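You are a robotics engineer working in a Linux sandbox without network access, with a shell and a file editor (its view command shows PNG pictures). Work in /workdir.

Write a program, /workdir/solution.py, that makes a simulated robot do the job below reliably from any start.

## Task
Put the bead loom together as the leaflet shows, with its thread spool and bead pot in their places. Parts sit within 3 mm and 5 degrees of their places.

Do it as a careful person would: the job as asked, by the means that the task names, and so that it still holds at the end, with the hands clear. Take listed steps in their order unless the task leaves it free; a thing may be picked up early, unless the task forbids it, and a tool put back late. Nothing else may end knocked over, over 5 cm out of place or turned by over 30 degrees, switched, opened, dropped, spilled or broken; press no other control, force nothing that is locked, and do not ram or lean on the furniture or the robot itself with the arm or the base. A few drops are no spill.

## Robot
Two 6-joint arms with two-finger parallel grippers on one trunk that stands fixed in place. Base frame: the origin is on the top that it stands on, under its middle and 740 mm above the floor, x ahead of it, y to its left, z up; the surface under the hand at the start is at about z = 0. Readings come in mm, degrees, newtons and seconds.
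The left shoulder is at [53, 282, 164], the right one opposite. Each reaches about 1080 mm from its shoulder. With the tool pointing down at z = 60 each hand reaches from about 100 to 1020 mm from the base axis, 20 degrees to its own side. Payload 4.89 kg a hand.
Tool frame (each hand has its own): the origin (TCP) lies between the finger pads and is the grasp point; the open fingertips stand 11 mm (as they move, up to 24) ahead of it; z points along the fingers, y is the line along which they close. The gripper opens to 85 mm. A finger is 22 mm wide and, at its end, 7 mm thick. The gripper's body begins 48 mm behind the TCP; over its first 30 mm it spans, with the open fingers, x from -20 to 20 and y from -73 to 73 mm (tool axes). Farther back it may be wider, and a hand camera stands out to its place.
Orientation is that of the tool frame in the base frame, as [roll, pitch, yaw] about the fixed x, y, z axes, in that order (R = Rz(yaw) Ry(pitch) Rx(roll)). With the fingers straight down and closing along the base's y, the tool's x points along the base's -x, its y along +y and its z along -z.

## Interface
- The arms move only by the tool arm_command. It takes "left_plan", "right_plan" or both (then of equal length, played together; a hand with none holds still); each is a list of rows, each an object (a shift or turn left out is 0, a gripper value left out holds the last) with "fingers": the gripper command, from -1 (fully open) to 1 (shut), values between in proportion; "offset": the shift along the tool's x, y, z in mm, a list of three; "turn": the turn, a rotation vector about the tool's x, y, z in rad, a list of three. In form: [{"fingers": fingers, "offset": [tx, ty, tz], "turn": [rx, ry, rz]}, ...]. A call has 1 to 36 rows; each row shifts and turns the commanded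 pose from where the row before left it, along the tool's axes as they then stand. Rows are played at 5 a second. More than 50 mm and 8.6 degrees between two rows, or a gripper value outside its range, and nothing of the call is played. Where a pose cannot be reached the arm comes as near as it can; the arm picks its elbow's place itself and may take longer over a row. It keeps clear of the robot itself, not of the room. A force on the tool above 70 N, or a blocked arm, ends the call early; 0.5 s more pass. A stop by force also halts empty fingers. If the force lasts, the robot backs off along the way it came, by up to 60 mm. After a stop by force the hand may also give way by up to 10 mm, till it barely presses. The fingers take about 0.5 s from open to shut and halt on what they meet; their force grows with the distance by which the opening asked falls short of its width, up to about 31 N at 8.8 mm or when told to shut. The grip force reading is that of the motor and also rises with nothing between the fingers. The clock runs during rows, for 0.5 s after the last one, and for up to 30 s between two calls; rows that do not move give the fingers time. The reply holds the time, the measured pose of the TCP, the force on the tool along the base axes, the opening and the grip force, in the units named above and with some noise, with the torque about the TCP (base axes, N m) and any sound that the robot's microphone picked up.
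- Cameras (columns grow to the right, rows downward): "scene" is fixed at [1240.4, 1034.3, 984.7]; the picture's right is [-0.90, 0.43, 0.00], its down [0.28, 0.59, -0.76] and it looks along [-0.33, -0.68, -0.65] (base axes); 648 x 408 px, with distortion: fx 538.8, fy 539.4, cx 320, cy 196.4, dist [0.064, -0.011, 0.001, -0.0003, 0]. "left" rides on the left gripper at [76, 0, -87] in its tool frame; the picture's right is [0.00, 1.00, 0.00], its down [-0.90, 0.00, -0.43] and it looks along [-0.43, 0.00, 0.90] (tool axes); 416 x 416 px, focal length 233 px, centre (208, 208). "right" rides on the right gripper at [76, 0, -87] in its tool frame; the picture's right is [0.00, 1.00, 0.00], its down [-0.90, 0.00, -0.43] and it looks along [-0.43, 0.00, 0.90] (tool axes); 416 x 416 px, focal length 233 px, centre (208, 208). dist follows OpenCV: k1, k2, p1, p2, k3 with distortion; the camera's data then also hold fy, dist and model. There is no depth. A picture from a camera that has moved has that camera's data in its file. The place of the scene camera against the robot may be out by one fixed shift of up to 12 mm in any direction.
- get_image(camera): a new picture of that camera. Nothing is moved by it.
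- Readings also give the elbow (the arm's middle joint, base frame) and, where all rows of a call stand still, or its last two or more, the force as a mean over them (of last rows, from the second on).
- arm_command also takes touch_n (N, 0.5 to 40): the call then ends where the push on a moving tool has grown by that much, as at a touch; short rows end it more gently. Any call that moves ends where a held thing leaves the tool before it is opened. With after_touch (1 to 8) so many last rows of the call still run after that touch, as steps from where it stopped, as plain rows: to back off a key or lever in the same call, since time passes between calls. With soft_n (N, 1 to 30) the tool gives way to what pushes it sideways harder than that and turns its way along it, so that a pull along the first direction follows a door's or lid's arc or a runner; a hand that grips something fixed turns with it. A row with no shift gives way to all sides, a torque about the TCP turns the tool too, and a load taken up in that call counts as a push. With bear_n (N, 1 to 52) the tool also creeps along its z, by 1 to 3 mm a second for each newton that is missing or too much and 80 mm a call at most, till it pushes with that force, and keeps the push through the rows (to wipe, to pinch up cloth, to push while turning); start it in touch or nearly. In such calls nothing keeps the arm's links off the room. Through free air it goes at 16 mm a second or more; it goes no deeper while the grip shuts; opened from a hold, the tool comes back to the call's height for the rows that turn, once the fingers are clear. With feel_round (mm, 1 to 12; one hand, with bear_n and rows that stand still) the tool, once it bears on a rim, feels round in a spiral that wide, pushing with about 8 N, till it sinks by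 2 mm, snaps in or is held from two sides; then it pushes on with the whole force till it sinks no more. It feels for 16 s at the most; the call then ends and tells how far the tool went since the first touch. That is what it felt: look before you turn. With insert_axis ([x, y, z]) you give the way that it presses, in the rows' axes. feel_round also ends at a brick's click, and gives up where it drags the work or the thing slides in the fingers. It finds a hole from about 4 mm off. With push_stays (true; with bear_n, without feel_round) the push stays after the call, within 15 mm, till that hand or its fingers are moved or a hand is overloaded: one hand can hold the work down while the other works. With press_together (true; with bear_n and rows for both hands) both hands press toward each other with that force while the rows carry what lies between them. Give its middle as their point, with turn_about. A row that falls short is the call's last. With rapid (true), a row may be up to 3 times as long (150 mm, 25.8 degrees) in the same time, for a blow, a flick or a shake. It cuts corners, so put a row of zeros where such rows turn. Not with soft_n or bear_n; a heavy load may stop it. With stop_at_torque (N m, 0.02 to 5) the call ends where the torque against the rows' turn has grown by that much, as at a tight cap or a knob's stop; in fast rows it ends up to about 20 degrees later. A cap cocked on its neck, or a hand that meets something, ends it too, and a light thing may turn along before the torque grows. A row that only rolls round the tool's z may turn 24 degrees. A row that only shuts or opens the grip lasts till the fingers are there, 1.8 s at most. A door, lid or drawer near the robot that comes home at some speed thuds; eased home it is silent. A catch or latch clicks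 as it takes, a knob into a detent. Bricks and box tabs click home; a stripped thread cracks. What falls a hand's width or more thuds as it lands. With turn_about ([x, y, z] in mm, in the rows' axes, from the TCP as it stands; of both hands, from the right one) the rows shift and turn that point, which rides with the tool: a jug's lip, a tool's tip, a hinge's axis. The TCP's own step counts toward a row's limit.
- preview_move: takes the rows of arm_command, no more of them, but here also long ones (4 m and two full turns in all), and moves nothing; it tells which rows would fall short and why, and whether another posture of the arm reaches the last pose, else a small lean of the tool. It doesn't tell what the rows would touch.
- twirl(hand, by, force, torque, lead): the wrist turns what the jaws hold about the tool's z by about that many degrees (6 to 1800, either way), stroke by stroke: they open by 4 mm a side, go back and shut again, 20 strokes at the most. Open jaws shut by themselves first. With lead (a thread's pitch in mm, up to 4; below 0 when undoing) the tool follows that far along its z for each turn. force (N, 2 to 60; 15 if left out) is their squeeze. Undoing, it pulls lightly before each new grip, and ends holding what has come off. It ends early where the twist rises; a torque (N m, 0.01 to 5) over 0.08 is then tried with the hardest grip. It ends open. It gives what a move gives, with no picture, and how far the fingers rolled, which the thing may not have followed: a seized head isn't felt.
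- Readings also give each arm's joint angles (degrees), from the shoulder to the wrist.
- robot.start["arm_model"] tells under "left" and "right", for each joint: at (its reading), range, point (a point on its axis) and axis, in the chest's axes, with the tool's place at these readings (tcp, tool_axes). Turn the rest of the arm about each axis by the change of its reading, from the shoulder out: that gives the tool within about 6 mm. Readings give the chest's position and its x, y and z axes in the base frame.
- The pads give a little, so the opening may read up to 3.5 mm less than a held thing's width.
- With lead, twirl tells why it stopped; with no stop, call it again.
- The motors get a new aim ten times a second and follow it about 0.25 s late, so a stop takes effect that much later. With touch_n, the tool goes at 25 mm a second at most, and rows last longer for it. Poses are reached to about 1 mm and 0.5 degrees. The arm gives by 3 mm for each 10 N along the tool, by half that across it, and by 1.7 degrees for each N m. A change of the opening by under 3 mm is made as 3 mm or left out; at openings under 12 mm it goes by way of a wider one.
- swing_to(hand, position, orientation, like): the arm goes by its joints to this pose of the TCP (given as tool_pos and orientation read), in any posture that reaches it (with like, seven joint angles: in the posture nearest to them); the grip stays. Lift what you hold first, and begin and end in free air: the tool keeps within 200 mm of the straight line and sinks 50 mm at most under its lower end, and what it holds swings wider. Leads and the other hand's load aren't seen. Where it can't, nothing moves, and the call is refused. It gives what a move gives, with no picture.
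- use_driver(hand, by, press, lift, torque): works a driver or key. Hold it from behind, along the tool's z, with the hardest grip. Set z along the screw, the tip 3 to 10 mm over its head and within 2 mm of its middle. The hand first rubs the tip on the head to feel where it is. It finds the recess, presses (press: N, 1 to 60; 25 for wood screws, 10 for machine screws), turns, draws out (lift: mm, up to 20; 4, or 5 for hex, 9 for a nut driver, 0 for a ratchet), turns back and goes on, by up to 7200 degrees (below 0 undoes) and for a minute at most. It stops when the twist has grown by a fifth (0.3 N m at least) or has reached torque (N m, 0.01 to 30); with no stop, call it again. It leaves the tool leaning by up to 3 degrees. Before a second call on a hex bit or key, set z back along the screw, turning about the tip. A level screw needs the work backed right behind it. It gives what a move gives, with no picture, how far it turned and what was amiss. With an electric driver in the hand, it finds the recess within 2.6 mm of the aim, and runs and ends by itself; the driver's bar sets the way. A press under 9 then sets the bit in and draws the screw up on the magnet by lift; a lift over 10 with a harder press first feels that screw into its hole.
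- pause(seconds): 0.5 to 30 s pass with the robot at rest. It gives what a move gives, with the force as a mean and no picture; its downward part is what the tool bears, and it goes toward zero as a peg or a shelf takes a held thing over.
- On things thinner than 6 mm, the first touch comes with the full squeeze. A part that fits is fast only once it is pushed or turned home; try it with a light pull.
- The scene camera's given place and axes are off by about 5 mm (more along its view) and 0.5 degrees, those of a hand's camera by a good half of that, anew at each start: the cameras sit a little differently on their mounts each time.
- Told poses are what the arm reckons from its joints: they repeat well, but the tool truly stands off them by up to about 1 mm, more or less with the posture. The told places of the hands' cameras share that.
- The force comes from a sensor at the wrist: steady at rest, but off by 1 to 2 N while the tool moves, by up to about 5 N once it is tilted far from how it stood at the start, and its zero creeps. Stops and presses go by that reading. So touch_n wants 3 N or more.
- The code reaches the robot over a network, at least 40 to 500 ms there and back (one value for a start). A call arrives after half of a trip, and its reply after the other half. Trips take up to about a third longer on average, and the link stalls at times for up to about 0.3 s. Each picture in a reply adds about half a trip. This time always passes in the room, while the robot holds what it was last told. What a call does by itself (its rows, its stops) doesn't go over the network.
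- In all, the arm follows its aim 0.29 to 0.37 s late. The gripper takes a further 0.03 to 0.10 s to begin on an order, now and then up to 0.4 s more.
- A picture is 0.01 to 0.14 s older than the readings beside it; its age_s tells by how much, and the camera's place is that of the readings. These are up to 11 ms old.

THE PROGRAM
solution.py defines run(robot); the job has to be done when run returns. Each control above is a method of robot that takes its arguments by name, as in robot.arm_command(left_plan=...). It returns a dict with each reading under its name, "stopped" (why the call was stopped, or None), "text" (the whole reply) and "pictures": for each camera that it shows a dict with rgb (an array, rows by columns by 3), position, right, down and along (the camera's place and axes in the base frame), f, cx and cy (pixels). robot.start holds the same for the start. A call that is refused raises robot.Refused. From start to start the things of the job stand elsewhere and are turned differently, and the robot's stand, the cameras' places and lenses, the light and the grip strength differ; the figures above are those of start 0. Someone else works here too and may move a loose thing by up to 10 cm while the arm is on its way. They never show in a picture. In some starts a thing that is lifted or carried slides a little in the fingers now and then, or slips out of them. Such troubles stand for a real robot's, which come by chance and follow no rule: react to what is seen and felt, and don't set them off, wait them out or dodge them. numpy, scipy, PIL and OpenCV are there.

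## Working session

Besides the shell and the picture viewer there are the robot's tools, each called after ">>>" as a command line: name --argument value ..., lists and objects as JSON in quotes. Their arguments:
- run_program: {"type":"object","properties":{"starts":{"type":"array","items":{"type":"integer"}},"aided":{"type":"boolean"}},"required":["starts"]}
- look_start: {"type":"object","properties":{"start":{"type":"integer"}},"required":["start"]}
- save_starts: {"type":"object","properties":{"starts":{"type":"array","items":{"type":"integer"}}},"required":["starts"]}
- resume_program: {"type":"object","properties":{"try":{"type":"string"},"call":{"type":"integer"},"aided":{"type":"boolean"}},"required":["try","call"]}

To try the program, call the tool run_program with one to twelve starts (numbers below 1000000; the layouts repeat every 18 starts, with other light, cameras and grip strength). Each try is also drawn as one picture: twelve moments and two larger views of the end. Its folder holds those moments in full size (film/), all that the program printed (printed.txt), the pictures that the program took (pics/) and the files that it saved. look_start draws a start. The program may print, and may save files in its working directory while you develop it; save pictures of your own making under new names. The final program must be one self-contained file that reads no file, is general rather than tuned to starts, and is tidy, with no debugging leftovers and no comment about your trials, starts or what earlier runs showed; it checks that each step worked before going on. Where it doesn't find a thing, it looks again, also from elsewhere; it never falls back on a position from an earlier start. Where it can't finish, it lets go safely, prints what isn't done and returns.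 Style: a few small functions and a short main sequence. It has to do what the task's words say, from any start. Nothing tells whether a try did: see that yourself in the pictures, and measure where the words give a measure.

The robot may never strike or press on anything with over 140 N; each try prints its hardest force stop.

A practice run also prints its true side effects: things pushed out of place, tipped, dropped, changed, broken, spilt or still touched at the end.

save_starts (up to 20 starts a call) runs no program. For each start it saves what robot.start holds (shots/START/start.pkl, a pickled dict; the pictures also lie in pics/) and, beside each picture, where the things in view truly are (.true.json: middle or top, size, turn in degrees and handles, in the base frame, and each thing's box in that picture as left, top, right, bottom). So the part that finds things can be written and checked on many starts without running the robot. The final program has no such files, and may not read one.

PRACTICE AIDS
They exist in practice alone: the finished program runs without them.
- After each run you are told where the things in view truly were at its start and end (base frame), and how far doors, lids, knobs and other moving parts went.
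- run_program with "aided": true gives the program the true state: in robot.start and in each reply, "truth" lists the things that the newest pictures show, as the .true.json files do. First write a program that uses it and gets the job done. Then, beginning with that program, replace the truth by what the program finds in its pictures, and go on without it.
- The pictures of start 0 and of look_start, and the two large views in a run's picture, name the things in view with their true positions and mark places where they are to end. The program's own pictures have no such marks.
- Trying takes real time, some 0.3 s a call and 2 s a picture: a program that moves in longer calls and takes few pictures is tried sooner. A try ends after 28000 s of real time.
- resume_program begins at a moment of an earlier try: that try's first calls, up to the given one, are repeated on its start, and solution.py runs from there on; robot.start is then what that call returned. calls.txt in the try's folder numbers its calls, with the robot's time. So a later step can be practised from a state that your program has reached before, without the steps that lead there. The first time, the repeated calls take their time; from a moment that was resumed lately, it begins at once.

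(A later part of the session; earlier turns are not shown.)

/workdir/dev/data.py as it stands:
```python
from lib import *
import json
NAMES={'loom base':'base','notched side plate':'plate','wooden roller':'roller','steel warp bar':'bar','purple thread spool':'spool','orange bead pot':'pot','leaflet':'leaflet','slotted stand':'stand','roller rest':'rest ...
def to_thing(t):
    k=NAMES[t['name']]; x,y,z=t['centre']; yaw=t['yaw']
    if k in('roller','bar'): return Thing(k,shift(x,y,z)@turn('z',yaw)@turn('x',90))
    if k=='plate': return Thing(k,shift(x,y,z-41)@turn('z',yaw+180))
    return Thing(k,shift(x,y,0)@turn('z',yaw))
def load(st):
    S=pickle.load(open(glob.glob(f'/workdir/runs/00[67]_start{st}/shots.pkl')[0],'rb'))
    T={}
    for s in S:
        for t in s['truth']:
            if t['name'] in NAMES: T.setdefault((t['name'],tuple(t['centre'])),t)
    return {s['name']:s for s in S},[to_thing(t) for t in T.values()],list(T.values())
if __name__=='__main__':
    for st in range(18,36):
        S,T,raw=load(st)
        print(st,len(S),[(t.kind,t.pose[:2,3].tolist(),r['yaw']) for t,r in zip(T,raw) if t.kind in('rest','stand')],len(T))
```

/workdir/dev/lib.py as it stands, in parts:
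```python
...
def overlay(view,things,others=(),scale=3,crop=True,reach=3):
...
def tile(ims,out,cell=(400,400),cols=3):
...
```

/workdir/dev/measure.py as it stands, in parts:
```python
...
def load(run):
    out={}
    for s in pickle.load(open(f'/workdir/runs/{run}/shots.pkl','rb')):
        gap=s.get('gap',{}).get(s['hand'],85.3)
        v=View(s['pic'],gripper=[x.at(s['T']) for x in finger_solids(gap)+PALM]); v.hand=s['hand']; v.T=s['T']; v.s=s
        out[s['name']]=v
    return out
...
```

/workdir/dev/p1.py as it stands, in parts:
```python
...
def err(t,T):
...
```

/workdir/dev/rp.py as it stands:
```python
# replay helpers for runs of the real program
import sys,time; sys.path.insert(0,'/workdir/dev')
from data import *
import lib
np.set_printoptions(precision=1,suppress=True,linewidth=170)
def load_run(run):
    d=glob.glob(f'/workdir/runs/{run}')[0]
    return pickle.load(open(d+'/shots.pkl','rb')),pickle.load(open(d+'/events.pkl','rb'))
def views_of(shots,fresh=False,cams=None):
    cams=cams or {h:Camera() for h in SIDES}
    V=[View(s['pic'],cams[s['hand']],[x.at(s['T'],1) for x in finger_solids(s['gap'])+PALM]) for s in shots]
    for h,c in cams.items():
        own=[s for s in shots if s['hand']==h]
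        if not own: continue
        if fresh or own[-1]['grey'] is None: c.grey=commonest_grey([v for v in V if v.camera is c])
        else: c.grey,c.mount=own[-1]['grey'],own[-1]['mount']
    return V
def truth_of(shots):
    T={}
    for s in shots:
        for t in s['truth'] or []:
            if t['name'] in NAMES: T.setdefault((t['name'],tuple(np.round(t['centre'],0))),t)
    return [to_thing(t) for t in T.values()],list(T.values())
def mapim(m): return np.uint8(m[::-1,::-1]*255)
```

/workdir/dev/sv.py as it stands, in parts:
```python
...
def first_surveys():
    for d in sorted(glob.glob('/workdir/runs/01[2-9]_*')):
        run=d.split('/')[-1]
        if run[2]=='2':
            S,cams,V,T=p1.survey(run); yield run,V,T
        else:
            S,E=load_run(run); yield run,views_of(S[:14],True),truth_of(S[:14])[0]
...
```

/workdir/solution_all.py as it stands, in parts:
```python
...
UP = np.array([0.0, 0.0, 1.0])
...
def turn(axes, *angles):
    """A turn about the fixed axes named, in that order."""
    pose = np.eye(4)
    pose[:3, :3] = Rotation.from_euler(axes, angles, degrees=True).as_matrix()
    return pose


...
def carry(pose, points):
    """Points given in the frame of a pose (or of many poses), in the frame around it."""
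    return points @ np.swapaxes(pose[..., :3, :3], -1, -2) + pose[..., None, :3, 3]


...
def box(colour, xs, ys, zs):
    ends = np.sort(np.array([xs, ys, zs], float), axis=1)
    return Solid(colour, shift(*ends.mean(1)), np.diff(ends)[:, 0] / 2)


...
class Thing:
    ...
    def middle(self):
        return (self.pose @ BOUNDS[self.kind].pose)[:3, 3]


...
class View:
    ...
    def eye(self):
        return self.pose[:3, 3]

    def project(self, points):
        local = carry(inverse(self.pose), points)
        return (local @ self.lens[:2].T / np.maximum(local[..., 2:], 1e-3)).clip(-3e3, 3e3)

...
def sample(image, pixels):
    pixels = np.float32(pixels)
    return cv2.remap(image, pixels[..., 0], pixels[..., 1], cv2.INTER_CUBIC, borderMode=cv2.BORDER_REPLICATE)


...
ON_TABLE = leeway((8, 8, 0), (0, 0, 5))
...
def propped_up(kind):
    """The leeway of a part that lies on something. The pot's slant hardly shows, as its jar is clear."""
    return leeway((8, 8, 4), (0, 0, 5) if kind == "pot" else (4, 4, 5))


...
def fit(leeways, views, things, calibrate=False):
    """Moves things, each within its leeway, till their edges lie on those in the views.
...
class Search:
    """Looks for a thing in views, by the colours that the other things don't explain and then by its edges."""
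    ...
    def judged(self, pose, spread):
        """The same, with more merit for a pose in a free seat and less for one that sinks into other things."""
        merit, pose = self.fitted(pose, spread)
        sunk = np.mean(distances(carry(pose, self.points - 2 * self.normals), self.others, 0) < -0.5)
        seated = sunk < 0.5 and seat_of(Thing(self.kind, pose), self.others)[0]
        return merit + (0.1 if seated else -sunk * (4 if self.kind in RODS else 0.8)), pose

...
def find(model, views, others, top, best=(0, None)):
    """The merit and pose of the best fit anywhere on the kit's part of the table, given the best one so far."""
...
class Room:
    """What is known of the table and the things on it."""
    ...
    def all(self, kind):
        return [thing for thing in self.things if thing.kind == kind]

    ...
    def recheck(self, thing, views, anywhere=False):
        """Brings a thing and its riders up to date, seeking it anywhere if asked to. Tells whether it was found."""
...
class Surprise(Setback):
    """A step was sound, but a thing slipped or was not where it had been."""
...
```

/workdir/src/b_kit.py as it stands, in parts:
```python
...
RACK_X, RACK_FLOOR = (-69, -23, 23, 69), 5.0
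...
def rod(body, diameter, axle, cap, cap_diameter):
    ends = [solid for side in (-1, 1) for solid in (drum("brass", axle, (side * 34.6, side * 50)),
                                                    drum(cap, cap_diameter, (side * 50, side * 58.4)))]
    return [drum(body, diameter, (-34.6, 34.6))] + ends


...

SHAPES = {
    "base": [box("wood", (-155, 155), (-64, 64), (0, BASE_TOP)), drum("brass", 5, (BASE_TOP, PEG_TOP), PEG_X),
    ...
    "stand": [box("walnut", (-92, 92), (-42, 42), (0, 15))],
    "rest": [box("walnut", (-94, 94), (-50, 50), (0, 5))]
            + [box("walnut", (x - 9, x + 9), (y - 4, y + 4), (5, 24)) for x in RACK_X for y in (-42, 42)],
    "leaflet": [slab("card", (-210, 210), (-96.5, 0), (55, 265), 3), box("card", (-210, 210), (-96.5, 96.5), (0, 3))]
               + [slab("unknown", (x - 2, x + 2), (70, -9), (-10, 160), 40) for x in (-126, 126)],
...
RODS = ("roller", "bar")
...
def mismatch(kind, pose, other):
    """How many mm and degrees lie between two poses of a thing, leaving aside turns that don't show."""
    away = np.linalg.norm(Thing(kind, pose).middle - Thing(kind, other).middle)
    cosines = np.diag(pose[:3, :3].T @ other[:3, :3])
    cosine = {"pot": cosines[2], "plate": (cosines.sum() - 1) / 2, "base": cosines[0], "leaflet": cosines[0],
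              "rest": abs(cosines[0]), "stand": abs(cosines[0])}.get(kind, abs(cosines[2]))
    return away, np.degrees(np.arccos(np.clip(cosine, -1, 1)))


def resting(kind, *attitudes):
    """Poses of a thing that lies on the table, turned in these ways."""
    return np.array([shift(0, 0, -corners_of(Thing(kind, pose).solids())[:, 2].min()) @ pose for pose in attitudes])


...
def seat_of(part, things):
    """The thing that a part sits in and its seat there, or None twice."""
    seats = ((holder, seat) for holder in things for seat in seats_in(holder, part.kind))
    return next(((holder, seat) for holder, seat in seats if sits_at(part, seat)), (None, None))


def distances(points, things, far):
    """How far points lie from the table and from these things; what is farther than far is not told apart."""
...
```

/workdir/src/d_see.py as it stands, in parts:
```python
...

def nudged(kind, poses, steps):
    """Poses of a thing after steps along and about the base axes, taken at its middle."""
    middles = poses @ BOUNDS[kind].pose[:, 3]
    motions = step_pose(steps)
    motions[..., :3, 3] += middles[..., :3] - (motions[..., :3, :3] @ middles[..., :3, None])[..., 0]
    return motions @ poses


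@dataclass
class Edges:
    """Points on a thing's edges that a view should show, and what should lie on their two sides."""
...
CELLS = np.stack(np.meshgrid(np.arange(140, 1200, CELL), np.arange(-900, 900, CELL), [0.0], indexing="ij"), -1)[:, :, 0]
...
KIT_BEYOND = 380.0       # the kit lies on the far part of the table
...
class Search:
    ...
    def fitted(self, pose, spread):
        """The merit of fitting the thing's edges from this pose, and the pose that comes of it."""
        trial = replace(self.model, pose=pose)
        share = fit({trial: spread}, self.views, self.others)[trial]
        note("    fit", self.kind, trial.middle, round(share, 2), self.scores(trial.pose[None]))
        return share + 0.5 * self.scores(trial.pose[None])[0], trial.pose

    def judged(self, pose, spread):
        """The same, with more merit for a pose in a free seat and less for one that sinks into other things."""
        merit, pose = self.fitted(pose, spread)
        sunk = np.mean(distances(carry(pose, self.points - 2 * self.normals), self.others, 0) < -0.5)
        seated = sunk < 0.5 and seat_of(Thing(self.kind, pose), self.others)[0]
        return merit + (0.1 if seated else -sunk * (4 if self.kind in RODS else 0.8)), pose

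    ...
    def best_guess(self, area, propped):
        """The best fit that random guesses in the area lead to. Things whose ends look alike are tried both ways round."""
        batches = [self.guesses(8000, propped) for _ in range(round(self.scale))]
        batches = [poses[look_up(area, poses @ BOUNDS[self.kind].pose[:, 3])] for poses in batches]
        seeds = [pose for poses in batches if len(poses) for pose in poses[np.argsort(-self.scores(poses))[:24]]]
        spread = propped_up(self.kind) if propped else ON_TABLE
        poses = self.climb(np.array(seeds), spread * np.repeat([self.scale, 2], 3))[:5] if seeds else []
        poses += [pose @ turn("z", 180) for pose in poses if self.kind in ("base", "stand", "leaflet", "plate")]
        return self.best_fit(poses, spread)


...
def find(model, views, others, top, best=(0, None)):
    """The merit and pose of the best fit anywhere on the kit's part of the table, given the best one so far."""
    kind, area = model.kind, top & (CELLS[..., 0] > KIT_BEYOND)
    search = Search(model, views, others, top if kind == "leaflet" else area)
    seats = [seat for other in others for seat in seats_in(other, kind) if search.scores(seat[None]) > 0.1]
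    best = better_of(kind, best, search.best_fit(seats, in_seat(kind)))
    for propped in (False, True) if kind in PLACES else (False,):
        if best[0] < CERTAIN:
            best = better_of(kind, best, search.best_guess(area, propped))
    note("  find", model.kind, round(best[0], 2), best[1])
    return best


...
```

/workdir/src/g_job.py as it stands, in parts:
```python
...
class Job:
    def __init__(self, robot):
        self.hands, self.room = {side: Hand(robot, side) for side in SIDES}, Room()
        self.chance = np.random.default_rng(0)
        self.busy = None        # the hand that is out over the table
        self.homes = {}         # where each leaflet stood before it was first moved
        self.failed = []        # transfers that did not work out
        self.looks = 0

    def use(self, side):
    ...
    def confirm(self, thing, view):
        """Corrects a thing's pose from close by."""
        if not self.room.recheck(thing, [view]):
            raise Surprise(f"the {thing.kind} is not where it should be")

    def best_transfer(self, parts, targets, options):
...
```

View /workdir/v/a.png

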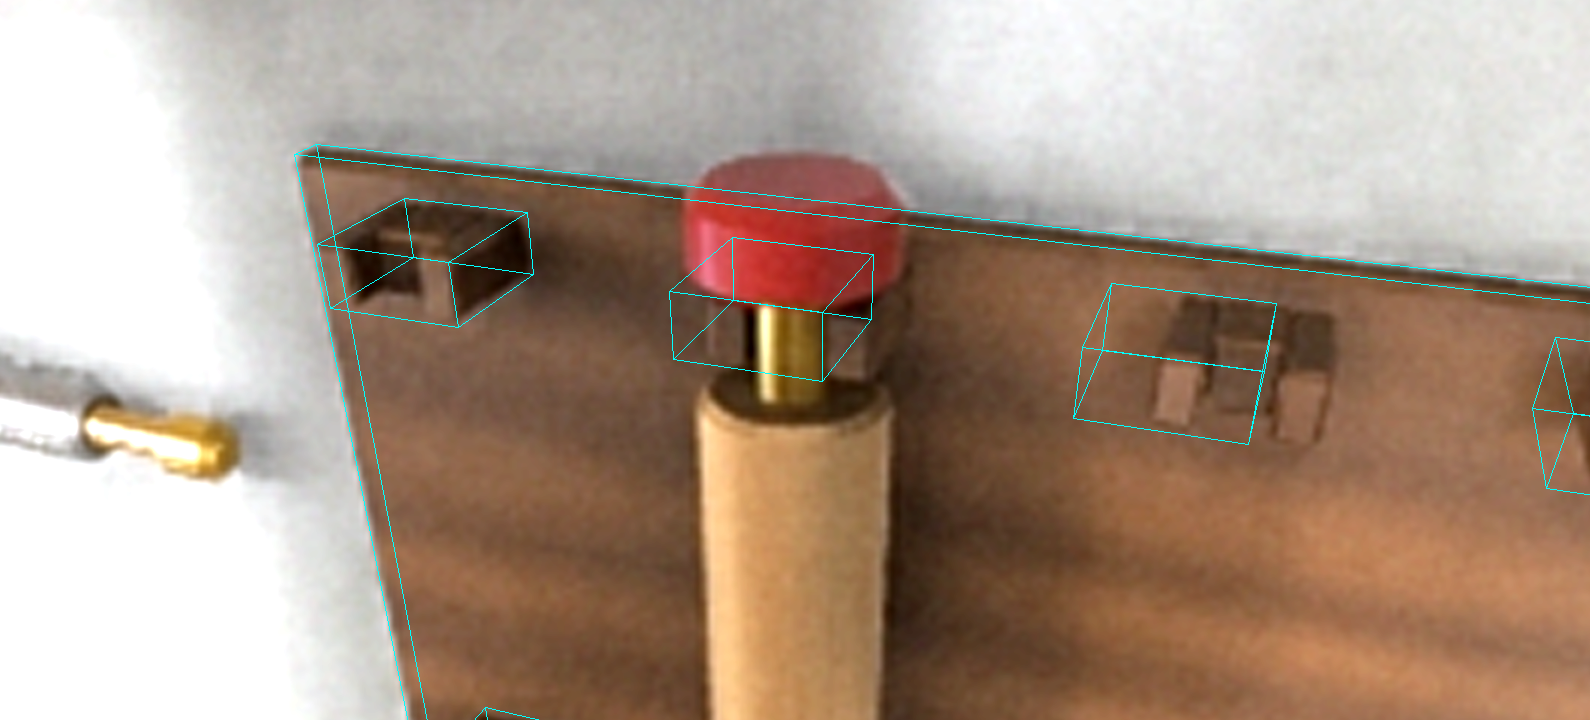

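View /workdir/v/b.png

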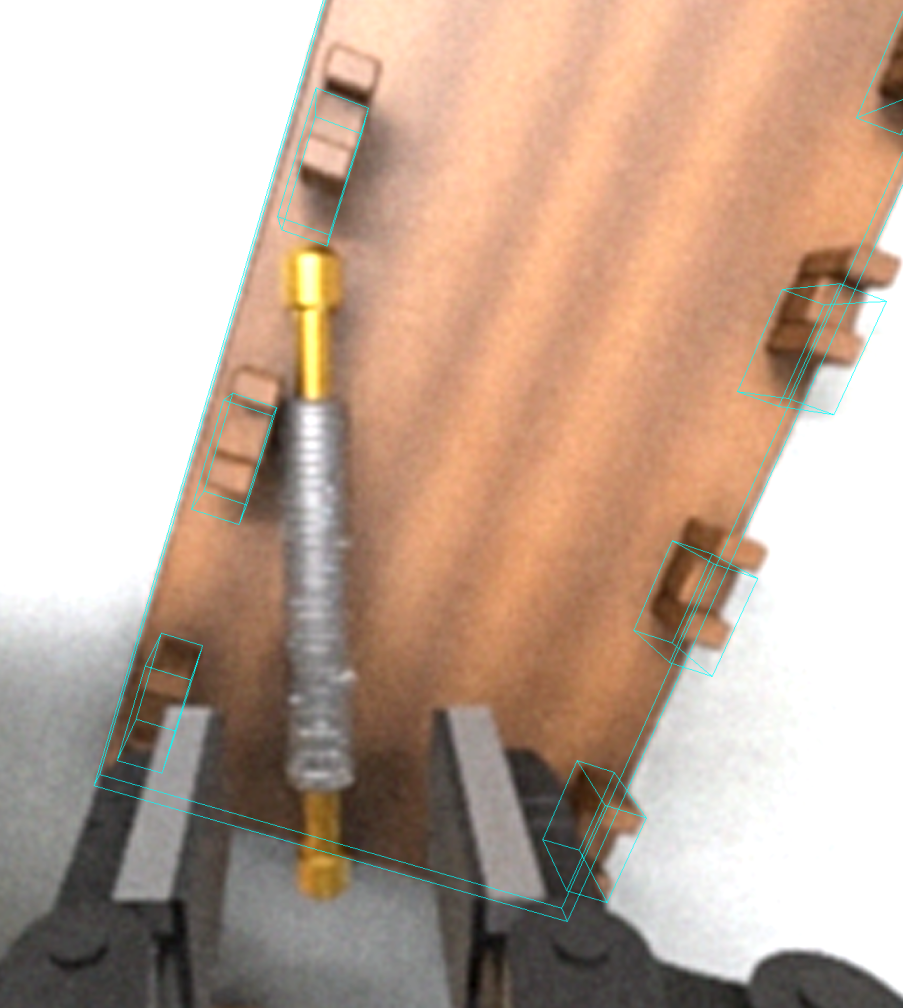

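```bash
cd /workdir; export OMP_NUM_THREADS=1; cat > /tmp/a.py <<'E'
import sys,re; sys.path.insert(0,'/workdir/dev')
from rp import *
lib.note=lambda *a:None
ims=[]
for run,k in(('019_start73',55),('019_start75',113),('019_start75',100),('019_start75',156)):
    S,E=load_run(run); v=views_of(S[k:k+1])[0]; T=[Thing(*t) for t in S[k]['things']]
    r=[t for t in T if t.kind=='rest'][0]; fit({r:ON_TABLE},[v],T)
    X,Y=np.meshgrid(np.arange(-100,100,.25),np.arange(56,-56,-.25))
    im=sample(v.rgb,v.project(carry(r.pose,np.dstack([X,Y,X*0+24]))))[:,:,::-1]
    im=np.uint8(np.clip(im*(100/np.median(im[:,:,2])),0,255)).copy()
    for x in range(-90,91,10):
        cv2.line(im,((x+100)*4,200),((x+100)*4,248),(255,255,0),1); cv2.putText(im,str(x),((x+100)*4-12,226),0,.4,(0,255,255))
        for yy in(24,88,360,424): cv2.line(im,((x+100)*4,yy-8),((x+100)*4,yy+8),(255,255,0),1)
    ims.append(im)
cv2.imwrite('/workdir/v/a.png',np.vstack([np.hstack(ims[:2]),np.hstack(ims[2:])]))
E
python3 /tmp/a.py
```

```text
(no output)
```

View /workdir/v/a.png

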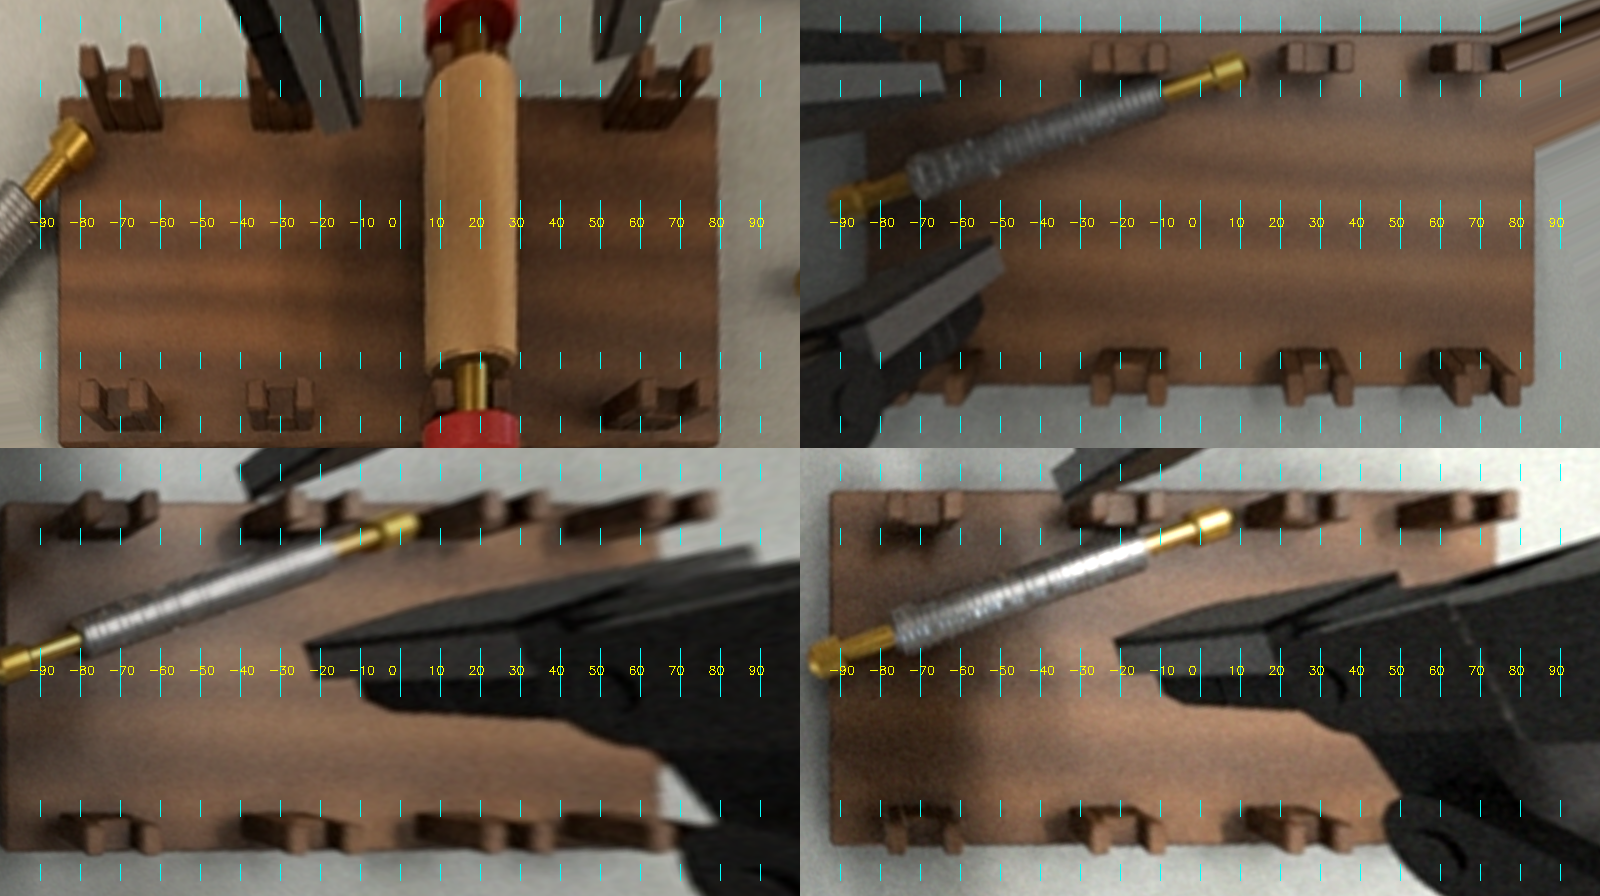

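```bash
cd /workdir; python3 - <<'E'
def sub(f,a,b):
    s=open(f).read(); assert s.count(a)==1,(f,a,s.count(a)); open(f,'w').write(s.replace(a,b))
f='src/b_kit.py'
sub(f,'''    "rest": [box("walnut", (-94, 94), (-50, 50), (0, 5))]
            + [box("walnut", (x - 9, x + 9), (y - 4, y + 4), (5, 24)) for x in RACK_X for y in (-42, 42)],
''','''    "rest": [box("walnut", (-94, 94), (-50, 50), (0, 6))] + cradle(-69.5, 9.5) + cradle(-18, 9.5) + cradle(30, 7.5) + cradle(72, 7.5),
''')
sub(f,'''SHAPES = {''','''def cradle(x, width):
    """The two forks on which the rest takes a rod."""
    spans = [(-width / 2, width / 2, 18), (-width / 2 - 4.5, -width / 2, 24), (width / 2, width / 2 + 4.5, 24)]
    return [box("walnut", (x + left, x + right), (y - 3.5, y + 3.5), (6, top)) for left, right, top in spans for y in (-42, 42)]


SHAPES = {''')
sub(f,'''    cosine = {"pot": cosines[2], "plate": (cosines.sum() - 1) / 2, "base": cosines[0], "leaflet": cosines[0],
              "rest": abs(cosines[0]), "stand": abs(cosines[0])}.get(kind, abs(cosines[2]))
''','''    cosine = {"pot": cosines[2], "stand": abs(cosines[0])}.get(kind, (cosines.sum() - 1) / 2)
    if kind in RODS + ("spool",):
        cosine = abs(cosines[2])
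''')
s=open(f).read()
s+='''

def laid_down(kind, pose, things):
    """The pose in which a rod comes to rest on what lies under it."""
    stations = np.concatenate([solid.pose[2, 3] + np.linspace(-1, 1, 15) * solid.half[2] for solid in SHAPES[kind]])
    radii = np.repeat([solid.half[0] for solid in SHAPES[kind]], 15)
    axis, depths, slopes = pose[:3, 2], np.arange(0, 120, 0.25), np.linspace(-0.4, 0.4, 161)
    plumb_lines = pose[:3, 3] + stations[:, None, None] * axis - depths[:, None] * UP
    gaps = depths[(distances(plumb_lines, things, 1) < 0).argmax(1)] - radii
    drops = (gaps - np.outer(slopes, stations)).min(1)
    return nudged(kind, pose, np.r_[-drops.max() * UP, slopes[drops.argmax()] * np.cross(UP, axis)])
'''
open(f,'w').write(s)
f='src/d_see.py'
s=open(f).read(); i=s.index("def nudged"); j=s.index("@dataclass\nclass Edges"); nud=s[i:j]; open(f,'w').write(s[:i]+s[j:])
sub('src/b_kit.py',"def resting(",nud+"def resting(")
sub(f,'''        """The same, with more merit for a pose in a free seat and less for one that sinks into other things."""
        merit, pose = self.fitted(pose, spread)
''','''        """The same, with more merit for a pose in a free seat, and less for one that floats or sinks into other things."""
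        merit, pose = self.fitted(pose, spread)
        if self.kind in RODS and spread[2].any() and not seat_of(Thing(self.kind, pose), self.others)[0]:
            laid = self.fitted(laid_down(self.kind, pose, self.others), ON_TABLE)
            merit, pose = max((merit - 0.2, pose), laid, key=itemgetter(0))
''')
sub(f,"-sunk * (4 if self.kind in RODS else 0.8)","-sunk")
sub(f,'in ("base", "stand", "leaflet", "plate")]','in ("base", "rest", "stand", "leaflet", "plate")]')
f='src/g_job.py'
sub(f,'''        """Corrects a thing's pose from close by."""
        if not self.room.recheck(thing, [view]):
            raise Surprise(f"the {thing.kind} is not where it should be")
''','''        """Corrects a thing's pose from close by. One that hardly shows is believed once a survey has found it there again."""
        missed_here = any(kind == thing.kind and max(mismatch(kind, thing.pose, pose)) < 7 for kind, pose in self.missed)
        if not self.room.recheck(thing, [view]) and not missed_here:
            self.missed.append((thing.kind, thing.pose))
            raise Surprise(f"the {thing.kind} is not where it should be")
''')
sub(f,'''        self.looks = 0
''','''        self.missed = []        # kinds and poses of things that did not show from close by
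        self.looks = 0
''')
E
cat dev/sv.py dev/t1.py; ls runs | tr '\n' ' '
```

```text
# stored surveys: (name, views, true things)
import sys; sys.path.insert(0,'/workdir/dev')
from rp import *
import p1
def first_surveys():
    for d in sorted(glob.glob('/workdir/runs/01[2-9]_*')):
        run=d.split('/')[-1]
        if run[2]=='2':
            S,cams,V,T=p1.survey(run); yield run,V,T
        else:
            S,E=load_run(run); yield run,views_of(S[:14],True),truth_of(S[:14])[0]
def later_surveys(run,step=1):
    S,E=load_run(run); ks=[i for i,e in enumerate(E) if e['tag']=='survey']
    for i in ks[1::step]:
        e=E[i]; sh=[s for s in S[max(e['shot']-14,E[i-1]['shot']):e['shot']] if s['gap']<2 and s['T'][2,3]>290]
        yield i,views_of(sh),truth_of(sh),[Thing(*t) for t in sh[0]['things']]
# survey benchmark: first surveys from scratch, later ones from the belief of the time
import sys; sys.path.insert(0,'/workdir/dev')
from sv import *
M=[]; lib.note=lambda *a: M.append(a) if a[0] in('  find','  locate') else None
def report(name,room,T,t0):
    out=[];last=None
    for t in room.things:
        if t.kind!=last: out.append('|'+t.kind[:3]); last=t.kind
        c=[x for x in T if x.kind==t.kind]
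        if not c: out.append('?'); continue
        d,a=p1.err(t,T); m=[x for x in M if x[1]==t.kind and x[3] is not None]; m=min(m[::-1],key=lambda x:np.linalg.norm(Thing(t.kind,x[3]).middle-t.middle)//6)[2] if m else 0
        out.append('%.0f:%.0f/%.0f'%(100*m,np.linalg.norm(d),a)+'s'*bool(seat_of(t,room.things)[0])+'!!'*int(np.linalg.norm(d)>6 or a>8))
    print(name,' '.join(out),room.missing() or '','%.0fs'%(time.time()-t0),flush=True)
def fixz(T,raw):
    for t,r in zip(T,raw):
        if t.kind in('pot','spool'): t.pose[2,3]=r['centre'][2]-r['size'][2]/2
    return T
if sys.argv[1]=='first':
    ims=[]
    for k,(run,V,T) in enumerate(first_surveys()):
        if len(sys.argv)>2 and not eval(sys.argv[2]): continue
        t0=time.time(); M.clear(); room=Room(); room.take_stock(V); report(run[-2:],room,T,t0)
        pickle.dump((room.top,room.ground,[(t.kind,t.pose) for t in room.things]),open(f'/tmp/room{run}.pkl','wb'))
else:
    for run in sys.argv[2:]:
        for i,V,(T,raw),B in later_surveys(run,int(sys.argv[1])):
            t0=time.time(); M.clear(); room=Room(); room.things=B; room.top=table_top(V); room.ground=room.top; room.take_stock(V); report('%s/%d'%(run[-2:],i),room,fixz(T,raw),t0)
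002_start1 003_start4 004_start4 005_start4 006_start18 006_start19 006_start20 006_start21 006_start22 006_start23 006_start24 006_start25 006_start26 006_start27 006_start28 006_start29 007_start30 007_start31 007_start32 007_start33 007_start34 007_start35 008_start4 009_start4 010_start4 011_start36 011_start37 011_start38 011_start39 011_start41 011_start42 012_start41 012_start42 012_start58 012_start61 012_start62 012_start63 012_start64 012_start65 013_start66 013_start67 014_start66 015_start66 016_start66 017_start66 018_start66 019_start72 019_start73 019_start74 019_start75 
```

```bash
cd /workdir; export OMP_NUM_THREADS=1; rm -rf runs/01[5-8]_*; sed -i "s#runs/01\[2-9\]_\*#runs/0[1-9][0-9]_*#; s#if run\[2\]=='2':#if run<'012': continue\n        if run[:3]=='012':#" dev/sv.py; grep -n "def err" -A8 dev/p1.py; (python3 dev/t1.py first "k%2==0" > /tmp/o1 2>&1 &) ; python3 dev/t1.py first "k%2==1" > /tmp/o2 2>&1; sleep 45; cat /tmp/o1 /tmp/o2
```

```text
16:def err(t,T):
17-    c=[x for x in T if x.kind==t.kind]
18-    n=min(c,key=lambda x:np.linalg.norm(x.middle-t.middle))
19-    d=t.middle-n.middle
20-    if t.kind in('roller','bar','spool'): a=np.degrees(np.arccos(min(1,abs(t.pose[:3,2]@n.pose[:3,2]))))
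21-    elif t.kind=='pot': a=np.degrees(np.arccos(min(1,t.pose[:3,2]@n.pose[:3,2])))
22-    else:
23-        a=np.degrees(np.linalg.norm(step_between(t.pose,n.pose)[3:]))
24-        if t.kind in('stand','rest'): a=min(a,180-a)
41 |bas 107:0/0 |lea 95:1/0 82:0/0 |res 111:2/0 |sta 110:0/0 |pla 120:0/0s 122:0/0s 119:1/0s 119:0/0s |spo 104:0/0 |pot 103:2/0 |rol 101:1/0 94:3/0 |bar 82:2/0 80:2/1  58s
58 |bas 106:1/0 |lea 91:1/0 87:2/0 |res 109:2/0 |sta 107:1/0 |pla 120:1/0s 119:1/0s 122:1/0s 121:1/0s |spo 118:2/0 |pot 92:2/0 |rol 96:1/0 94:1/0 |bar 91:2/1 75:2/0  58s
62 |bas 109:2/0 |lea 100:2/0 86:0/0 |res 114:1/0 |sta 110:1/0 |pla 127:1/0s 120:1/0s 121:1/0s 121:1/0s |spo 115:2/0 |pot 108:1/0 |rol 94:3/0 93:1/0 |bar 86:1/1 ['bar'] 65s
64 |bas 101:0/0 |lea 97:0/0 99:2/0 |res 98:0/0 |sta 110:1/0 |pla 110:1/0s 119:1/0s 114:1/0s 130:1/0s |spo 112:1/0 |pot 90:1/0 |rol 91:1/0 102:1/0 |bar 93:1/1 81:1/6  63s
66 |bas 106:1/0 |lea 99:2/0 93:0/0 |res 109:0/0 |sta 111:1/0 |pla 116:1/0s 114:1/0s 121:0/0s 118:1/0s |spo 117:1/0 |pot 87:1/0 |rol 98:1/0 89:1/1 |bar 86:1/0 83:0/1  71s
66 |bas 106:1/0 |lea 99:2/0 95:0/0 |res 109:0/0 |sta 111:1/0 |pla 114:1/0s 117:1/0s 122:0/0s 118:1/0s |spo 118:1/0 |pot 85:1/0 |rol 99:2/0 87:1/1 |bar 84:1/1 77:0/1  76s
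73 |bas 97:1/0 |lea 85:1/0 87:2/0 |res 100:1/0 |sta 110:2/0 |pla 116:2/0s 117:1/0s 117:1/0s 122:2/0s |spo 112:2/0 |pot 97:1/0 |rol 93:1/0 102:1/1 |bar 91:0/0 79:2/1  72s
42 |bas 106:1/1 |lea 94:1/0 99:3/1 |res 110:0/0 |sta 107:2/1 |pla 120:2/1s 120:2/1s 113:2/1s 117:2/1s |spo 109:2/0 |pot 102:1/0 |rol 96:2/0 91:1/0 |bar 86:0/0 81:1/0  58s
61 |bas 100:1/0 |lea 93:0/0 88:3/1 |res 101:1/0 |sta 108:2/0 |pla 107:2/0s 110:2/0s 109:2/0s 124:2/0s |spo 113:2/0 |pot 95:2/0 |rol 104:1/0 101:1/0 |bar 91:2/0 98:1/1  61s
63 |bas 107:1/0 |lea 98:1/0 92:1/0 |res 110:1/0 |sta 110:1/0 |pla 113:0/0s 121:0/0s 121:0/0s 115:1/0s |spo 115:1/0 |pot 87:1/0 |rol 91:1/0 95:1/3 |bar 92:0/0 91:0/1  59s
65 |bas 99:1/0 |lea 77:1/0 79:2/0 |res 109:1/0 |sta 113:2/0 |pla 89:2/0s 91:2/0s 116:2/0s 127:2/0s |spo 119:2/0 |pot 102:0/0 |rol 101:2/0 98:1/0 |bar 104:1/0 90:2/0  61s
67 |bas 108:2/0 |lea 93:3/0 84:1/0 |res 109:1/0 |sta 107:1/0 |pla 113:2/0s 108:2/0s 111:2/0s 115:1/0s |spo 115:3/0 |pot 96:2/0 |rol 97:1/1 81:3/2 |bar 91:1/0 89:1/0  66s
72 |bas 95:1/1 |lea 83:2/0 86:1/0 |res 108:2/0 |sta 108:1/0 |pla 118:1/0s 109:1/0s 116:1/0s 118:1/0s |spo 116:1/0 |pot 103:1/0 |rol 91:1/0 88:6/0!! |bar 97:1/0 87:2/0  72s
74 |bas 107:0/0 |lea 96:2/1 95:1/0 |res 110:1/0 |sta 107:1/0 |pla 119:1/0s 114:1/0s 110:1/0s 124:0/0s |spo 112:1/0 |pot 102:1/0 |rol 98:1/1 91:2/1 |bar 82:1/1 73:2/1  69s
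```

```bash
cd /workdir; export OMP_NUM_THREADS=1; tail -n1 /tmp/o1; cat > dev/r1.py <<'E'
import sys; sys.path.insert(0,'/workdir/dev')
from sv import *
lib.note=lambda *a:None
for run,V,T in first_surveys():
    top,ground,th=pickle.load(open(f'/tmp/room{run}.pkl','rb')); th=[Thing(*t) for t in th]
    r=[t for t in th if t.kind=='rest'][0]; tr=[t for t in T if t.kind=='rest'][0]
    O=[t for t in th if t.kind in('base','leaflet','stand')]
    fit({t:ON_TABLE for t in th if t.kind in('base','rest','leaflet')},V,th,calibrate=True)
    se=Search(r,V,O); a=se.fitted(tr.pose,ON_TABLE)[0]; b=se.fitted(tr.pose@turn('z',180),ON_TABLE)[0]
    print(run,'rest',round(mismatch('rest',r.pose,tr.pose)[1]),round(a,2),round(b,2),[(t.kind,t.middle,round(t.pose[2,2],2)) for t in T if t.kind in RODS and t.middle[2]>{'bar':6.6,'roller':12}[t.kind]],flush=True)
E
python3 dev/r1.py
```

```text
73 |bas 97:1/0 |lea 85:1/0 87:2/0 |res 100:1/0 |sta 110:2/0 |pla 116:2/0s 117:1/0s 117:1/0s 122:2/0s |spo 112:2/0 |pot 97:1/0 |rol 93:1/0 102:1/1 |bar 91:0/0 79:2/1  72s
012_start41 rest 0 1.11 0.91 []
012_start42 rest 0 1.1 0.92 []
012_start58 rest 0 1.09 0.92 []
012_start61 rest 0 1.01 0.87 [('bar', array([930., 124.,  12.]), np.float64(0.0))]
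012_start62 rest 0 1.14 0.95 []
012_start63 rest 0 1.1 0.93 [('roller', array([970., 421.,  15.]), np.float64(0.0))]
012_start64 rest 0 0.98 0.85 [('roller', array([943., 179.,  22.]), np.float64(0.0)), ('bar', array([885., 288.,  10.]), np.float64(0.0))]
012_start65 rest 0 1.09 0.92 [('bar', array([858., 211.,  12.]), np.float64(0.0))]
013_start66 rest 0 1.09 0.99 []
013_start67 rest 0 1.09 0.98 [('roller', array([950., 395.,  17.]), np.float64(0.0))]
014_start66 rest 0 1.09 1.0 []
019_start72 rest 0 1.08 1.01 [('roller', array([971., 188.,  17.]), np.float64(0.0))]
019_start73 rest 0 1.0 0.93 [('roller', array([924., 238.,  22.]), np.float64(0.0)), ('bar', array([919., 380.,   8.]), np.float64(0.0))]
019_start74 rest 0 1.1 1.0 []
019_start75 rest 0 1.11 1.0 [('bar', array([911., 202.,  12.]), np.float64(0.0))]
```

```bash
cd /workdir; export OMP_NUM_THREADS=1; tail -n1 /tmp/o1 | cut -c1-3; cat > dev/r2.py <<'E'
import sys; sys.path.insert(0,'/workdir/dev')
from sv import *
def nt(*a):
    print(*[np.r_[x[:3,3],x[:3,2]*100] if isinstance(x,np.ndarray) and x.shape==(4,4) else x for x in a])
want=dict(x.split(':') for x in sys.argv[1:]); ims=[]
for run,V,T in first_surveys():
    if run[-2:] not in want: continue
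    kind=want[run[-2:]]; lib.note=lambda *a:None
    top,ground,th=pickle.load(open(f'/tmp/room{run}.pkl','rb')); th=[Thing(*t) for t in th]
    fit({t:ON_TABLE for t in th if t.kind in('base','rest','leaflet')},V,th,calibrate=True)
    tr=max([t for t in T if t.kind==kind],key=lambda t:min([np.linalg.norm(t.middle-x.middle) for x in th if x.kind==kind])+t.middle[2])
    O=[t for t in th if not(t.kind==kind and np.linalg.norm(t.middle-tr.middle)<30)]
    lib.note=nt; nt(run,'truth',tr.pose)
    se=Search(tr,V,O); nt('at truth',*se.judged(tr.pose,propped_up(kind)))
    m,p=find(Thing(kind,np.eye(4)),V,O,top)
    for v in sorted(V,key=lambda v:np.linalg.norm(v.eye-tr.middle))[:4]:
        ims.append(overlay(v,[Thing(kind,p if m>.6 else tr.pose)],O,scale=5))
tile(ims,'/workdir/v/a.png',(380,300),4)
E
python3 dev/r2.py 62:bar 72:roller 64:bar | cut -c1-150
```

```text
75 
012_start62 truth [871.  481.    6.  -51.5 -85.7   0. ]
    fit bar [871.2 481.4   5.6] 0.61 [0.2]
    fit bar [871.2 481.2   6. ] 0.61 [0.2]
at truth 0.7251498791432511 [871.2 481.2   6.  -52.8 -84.9  -0.3]
    fit bar [ 855.4 -105.8    6. ] 0.25 [0.2]
    fit bar [ 899.  -115.8    6. ] 0.2 [0.2]
    fit bar [651.5 653.9   6. ] 0.12 [0.2]
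    fit bar [843.6 652.1   6. ] 0.11 [0.2]
    fit bar [630.7 638.5   6. ] 0.09 [0.2]
    fit bar [660.4 654.4   6. ] 0.12 [0.2]
    fit bar [639.6 655.6   6. ] 0.13 [0.2]
    fit bar [497.7  38.8  20.7] 0.17 [0.2]
    fit bar [498.1  38.3   8.6] 0.11 [0.2]
    fit bar [654.2 638.3  30.8] 0.13 [0.2]
    fit bar [652.7 648.4   6.7] 0.04 [0.2]
    fit bar [852.  637.1  34.1] 0.11 [0.2]
    fit bar [853.4 651.1   6. ] 0.09 [0.2]
    fit bar [833.9 646.2  15.7] 0.12 [0.2]
    fit bar [840.1 652.    6. ] 0.11 [0.2]
    fit bar [856.6 640.4  25.8] 0.1 [0.2]
    fit bar [856.8 649.2   8.2] 0.11 [0.2]
    fit bar [852.2 652.    5.9] 0.12 [0.2]
    fit bar [853. 652.   6.] 0.13 [0.2]
    fit bar [832.9 652.3   5.7] 0.09 [0.2]
    fit bar [834.6 652.1   5.9] 0.1 [0.2]
  find bar 0.23 [ 853.   652.     6.  -100.     0.8    0. ]
012_start64 truth [885.  288.   10.   61.6 -78.8   0. ]
    fit bar [885.5 288.2   7. ] 0.62 [0.4]
    fit bar [884.3 287.5   9.6] 0.6 [0.4]
at truth 0.7779805379629425 [884.3 287.5   9.6  56.7 -82.    7.9]
    fit bar [884.3 286.6   6. ] 0.56 [0.3]
    fit bar [887. 290.   6.] 0.6 [0.3]
    fit bar [ 812.4 -102.4    6. ] 0.0 [0.3]
    fit bar [ 841.8 -128.     6. ] 0.0 [0.2]
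    fit bar [897.8 298.2   6. ] 0.33 [0.2]
    fit bar [882.2 294.3   6. ] 0.31 [0.2]
    fit bar [888.6 283.8   6. ] 0.41 [0.3]
    fit bar [884.4 288.1   9.3] 0.53 [0.4]
    fit bar [883.9 287.4   9.2] 0.63 [0.3]
    fit bar [886.5 289.4  -0. ] 0.67 [0.3]
    fit bar [886.2 288.9   6. ] 0.58 [0.3]
    fit bar [941.5 215.8  21.1] 0.31 [0.3]
    fit bar [942.5 215.3  19.1] 0.32 [0.3]
    fit bar [874.7 290.   36.8] 0.34 [0.3]
    fit bar [877.1 286.   17.4] 0.4 [0.3]
    fit bar [947.  223.5   9.6] 0.26 [0.2]
    fit bar [947.  219.2  11.9] 0.3 [0.3]
    fit bar [887.2 282.3   8.6] 0.41 [0.3]
    fit bar [883.9 286.6   9.5] 0.61 [0.3]
    fit bar [881.4 295.    5.4] 0.29 [0.2]
    fit bar [884.8 288.6   8.2] 0.6 [0.4]
  find bar 0.8 [883.9 287.4   9.2 -56.2  82.4  -7.4]
019_start72 truth [971.  188.   17.   81.9  57.4   0. ]
    fit roller [972.1 187.3  17.2] 0.77 [0.3]
    fit roller [972.1 187.3  17. ] 0.76 [0.3]
at truth 0.9091041865578138 [972.1 187.3  17.   82.5  56.4  -1.2]
    fit roller [973.8 187.3  11.5] 0.79 [0.3]
    fit roller [914.7 216.   11.5] 0.29 [0.3]
    fit roller [927.8 216.5  11.5] 0.43 [0.3]
    fit roller [972.3 185.7  11.5] 0.65 [0.3]
    fit roller [974.3 187.7  11.5] 0.75 [0.3]
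    fit roller [972.1 187.2  16.8] 0.74 [0.3]
    fit roller [972.1 187.2  17. ] 0.75 [0.3]
    fit roller [930.8 212.9   3.6] 0.46 [0.3]
    fit roller [929.4 213.5  14.7] 0.34 [0.2]
    fit roller [907.6 214.2  13.1] 0.3 [0.3]
    fit roller [908.5 215.2  17.4] 0.3 [0.2]
    fit roller [947.2 209.8   8.1] 0.36 [0.2]
    fit roller [944.7 210.2  17.1] 0.32 [0.2]
  find roller 0.89 [973.8 187.3  11.5  82.5  56.6   0. ]
```

View /workdir/v/a.png

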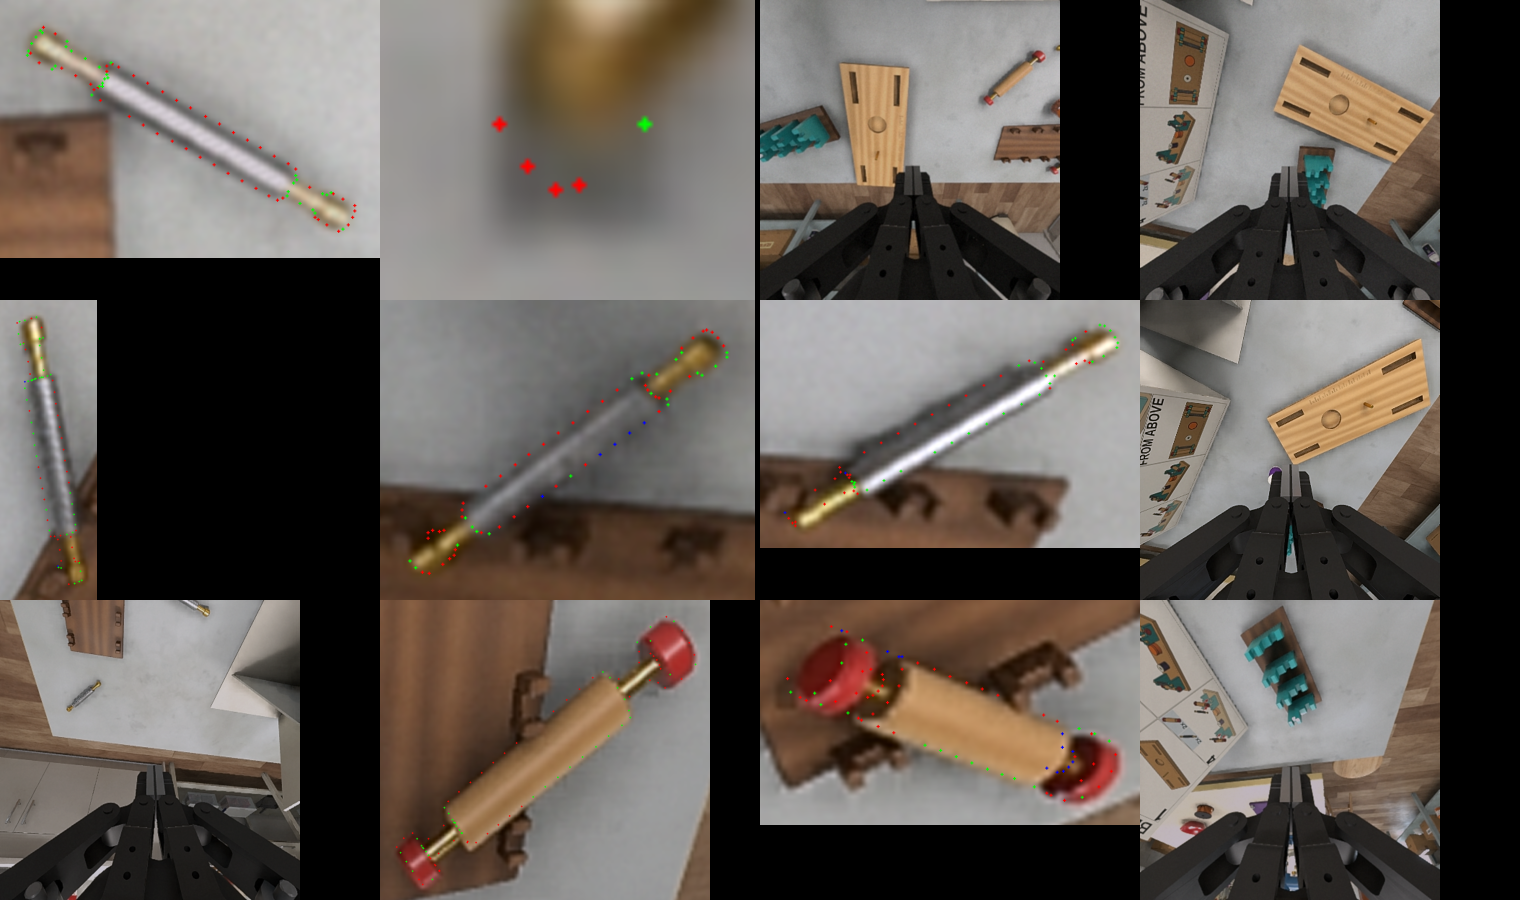

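```bash
cd /workdir; export OMP_NUM_THREADS=1; python3 - <<'E'
def sub(f,a,b):
    s=open(f).read(); assert s.count(a)==1,(f,a,s.count(a)); open(f,'w').write(s.replace(a,b))
f='src/d_see.py'
sub(f,'''        if self.kind in RODS and spread[2].any() and not seat_of(Thing(self.kind, pose), self.others)[0]:
            laid = self.fitted(laid_down(self.kind, pose, self.others), ON_TABLE)
            merit, pose = max((merit - 0.2, pose), laid, key=itemgetter(0))
''','''        if self.kind in RODS and not seat_of(Thing(self.kind, pose), self.others)[0]:
            laid = laid_down(self.kind, pose, self.others)
            if max(mismatch(self.kind, pose, laid)) > 0.7:
                merit, pose = max((merit - 0.2, pose), self.fitted(laid, ON_TABLE), key=itemgetter(0))
''')
sub(f,"model.kind, top & (CELLS[..., 0] > KIT_BEYOND)","model.kind, ndimage.binary_erosion(top, iterations=4) & (CELLS[..., 0] > KIT_BEYOND)")
E
python3 dev/r2.py 62:bar 72:roller 75:bar | cut -c1-150 | grep -v "fit "; cat > dev/c1.py <<'E'
# recheck of loose parts in the stored close-ups taken before a grip
import sys,re; sys.path.insert(0,'/workdir/dev')
from rp import *
import p1
for run in sys.argv[1:]:
    S,E=load_run(run); L=open(f'/workdir/runs/{run}/log.txt').read().split('\n'); kind=None; out=[]
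    T0=truth_of(S[:14])[0]
    for l in L:
        m=re.search(r'PLAN (\w+) .*?array\(\[([^\]]*)\]',l)
        if m: kind=m[1] if l.rstrip().endswith('[]') else None; src=np.array(m[2].split(','),float)
        m=re.search(r'shot (\d+)',l)
        if m and kind in RODS:
            s=S[int(m[1])]; v=views_of([s])[0]; room=Room(); room.things=[Thing(*t) for t in s['things']]
            r=room.all('rest')[0]; r.pose=min([r.pose,r.pose@turn('z',180)],key=lambda p:mismatch('rest',p,[t for t in T0 if t.kind=='rest'][0].pose)[1])
            t=min(room.all(kind),key=lambda t:np.linalg.norm(t.pose[:3,3]-src)); M=[]; lib.note=lambda *a:M.append(a)
            ok=room.recheck(t,[v]); d,a=p1.err(t,truth_of([s])[0]); out.append('%s%.0f:%s/%.0f%s'%(kind[0],100*M[-1][2],str(np.round(d).astype(int)).replace(' ',','),a,'' if ok else '!!'))
        if m: kind=None
    print(run,*out,flush=True)
E
python3 dev/c1.py 013_start66 013_start67 014_start66 019_start72 019_start73 019_start74 019_start75
```

```text
012_start62 truth [871.  481.    6.  -51.5 -85.7   0. ]
at truth 0.7251498791432511 [871.2 481.2   6.  -52.8 -84.9  -0.3]
  find bar 0.19 [485.4  44.7  14.6  56.3 -81.8 -11.7]
019_start72 truth [971.  188.   17.   81.9  57.4   0. ]
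at truth 0.9211699789036929 [972.1 187.3  17.2  82.6  56.4  -1.2]
  find roller 0.9 [972.5 187.4  16.8  82.8  55.8  -5.5]
019_start75 truth [911.  202.   12.   -7.   99.8   0. ]
at truth 0.8060255041384325 [911.6 199.4  12.   -7.8  99.7   0.3]
  find bar 0.81 [911.7 199.5  11.9  -7.5  99.7  -0.5]
013_start66 r100:[0,0,1]/0 r103:[0,1,1]/0 r98:[,1,,1,-1]/0 b82:[-1,,1,,0]/0 b94:[-1,,0,,0]/0 b93:[-1,,0,,0]/1
013_start67 r100:[,2,-2,,1]/1 r98:[-1,-2,,0]/1 b81:[,1,-1,,0]/1 b84:[,1,-2,,0]/0
014_start66 r93:[,0,-1,,1]/0 r93:[-1,,1,,1]/0 b89:[-1,-1,,0]/0 b82:[0,0,0]/0 b79:[0,1,0]/0
019_start72 r93:[,0,-1,,1]/0 r86:[,2,-1,,0]/1 b86:[1,1,0]/0 b102:[1,0,0]/1
019_start73 r94:[,0,,2,-1]/1 r93:[0,2,0]/0 r93:[0,2,0]/0 r96:[0,2,0]/0 r95:[0,1,0]/0 r98:[0,0,1]/0 r89:[0,1,0]/0 r97:[1,1,0]/0
019_start74 r95:[-1,-2,,1]/1 r99:[,0,-2,,1]/0 b83:[,0,-2,,0]/0 b62:[-1,-1,,0]/1
019_start75 r87:[,0,-2,,1]/0 r99:[-2,-1,,1]/0 b78:[,1,-2,,0]/0 b55:[,1,-2,-3]/1!! b65:[,1,-2,,0]/1 b44:[,1,-2,-2]/1!! b44:[,1,-2,-3]/1!! b51:[,2,-2,-3]/0!! b59:[,2,-2,-3]/1!! b53:[,1,-2,-3]/1!! b59:[,1,-2,-3]/1!! b49:[,1,-2,-3]/1!! b65:[,1,-2,,0]/1 b47:[,1,-2,-2]/1!! b46:[,1,-3,-2]/1!! b60:[,1,-2,,0]/1 b48:[,1,-2,-2]/1!! b44:[,1,-3,-2]/0!! b46:[,1,-2,-2]/1!! b44:[,1,-2,-3]/0!! b58:[,1,-2,-2]/0!! b46:[,1,-2,-2]/1!! b54:[,1,-3,-2]/0!!
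```

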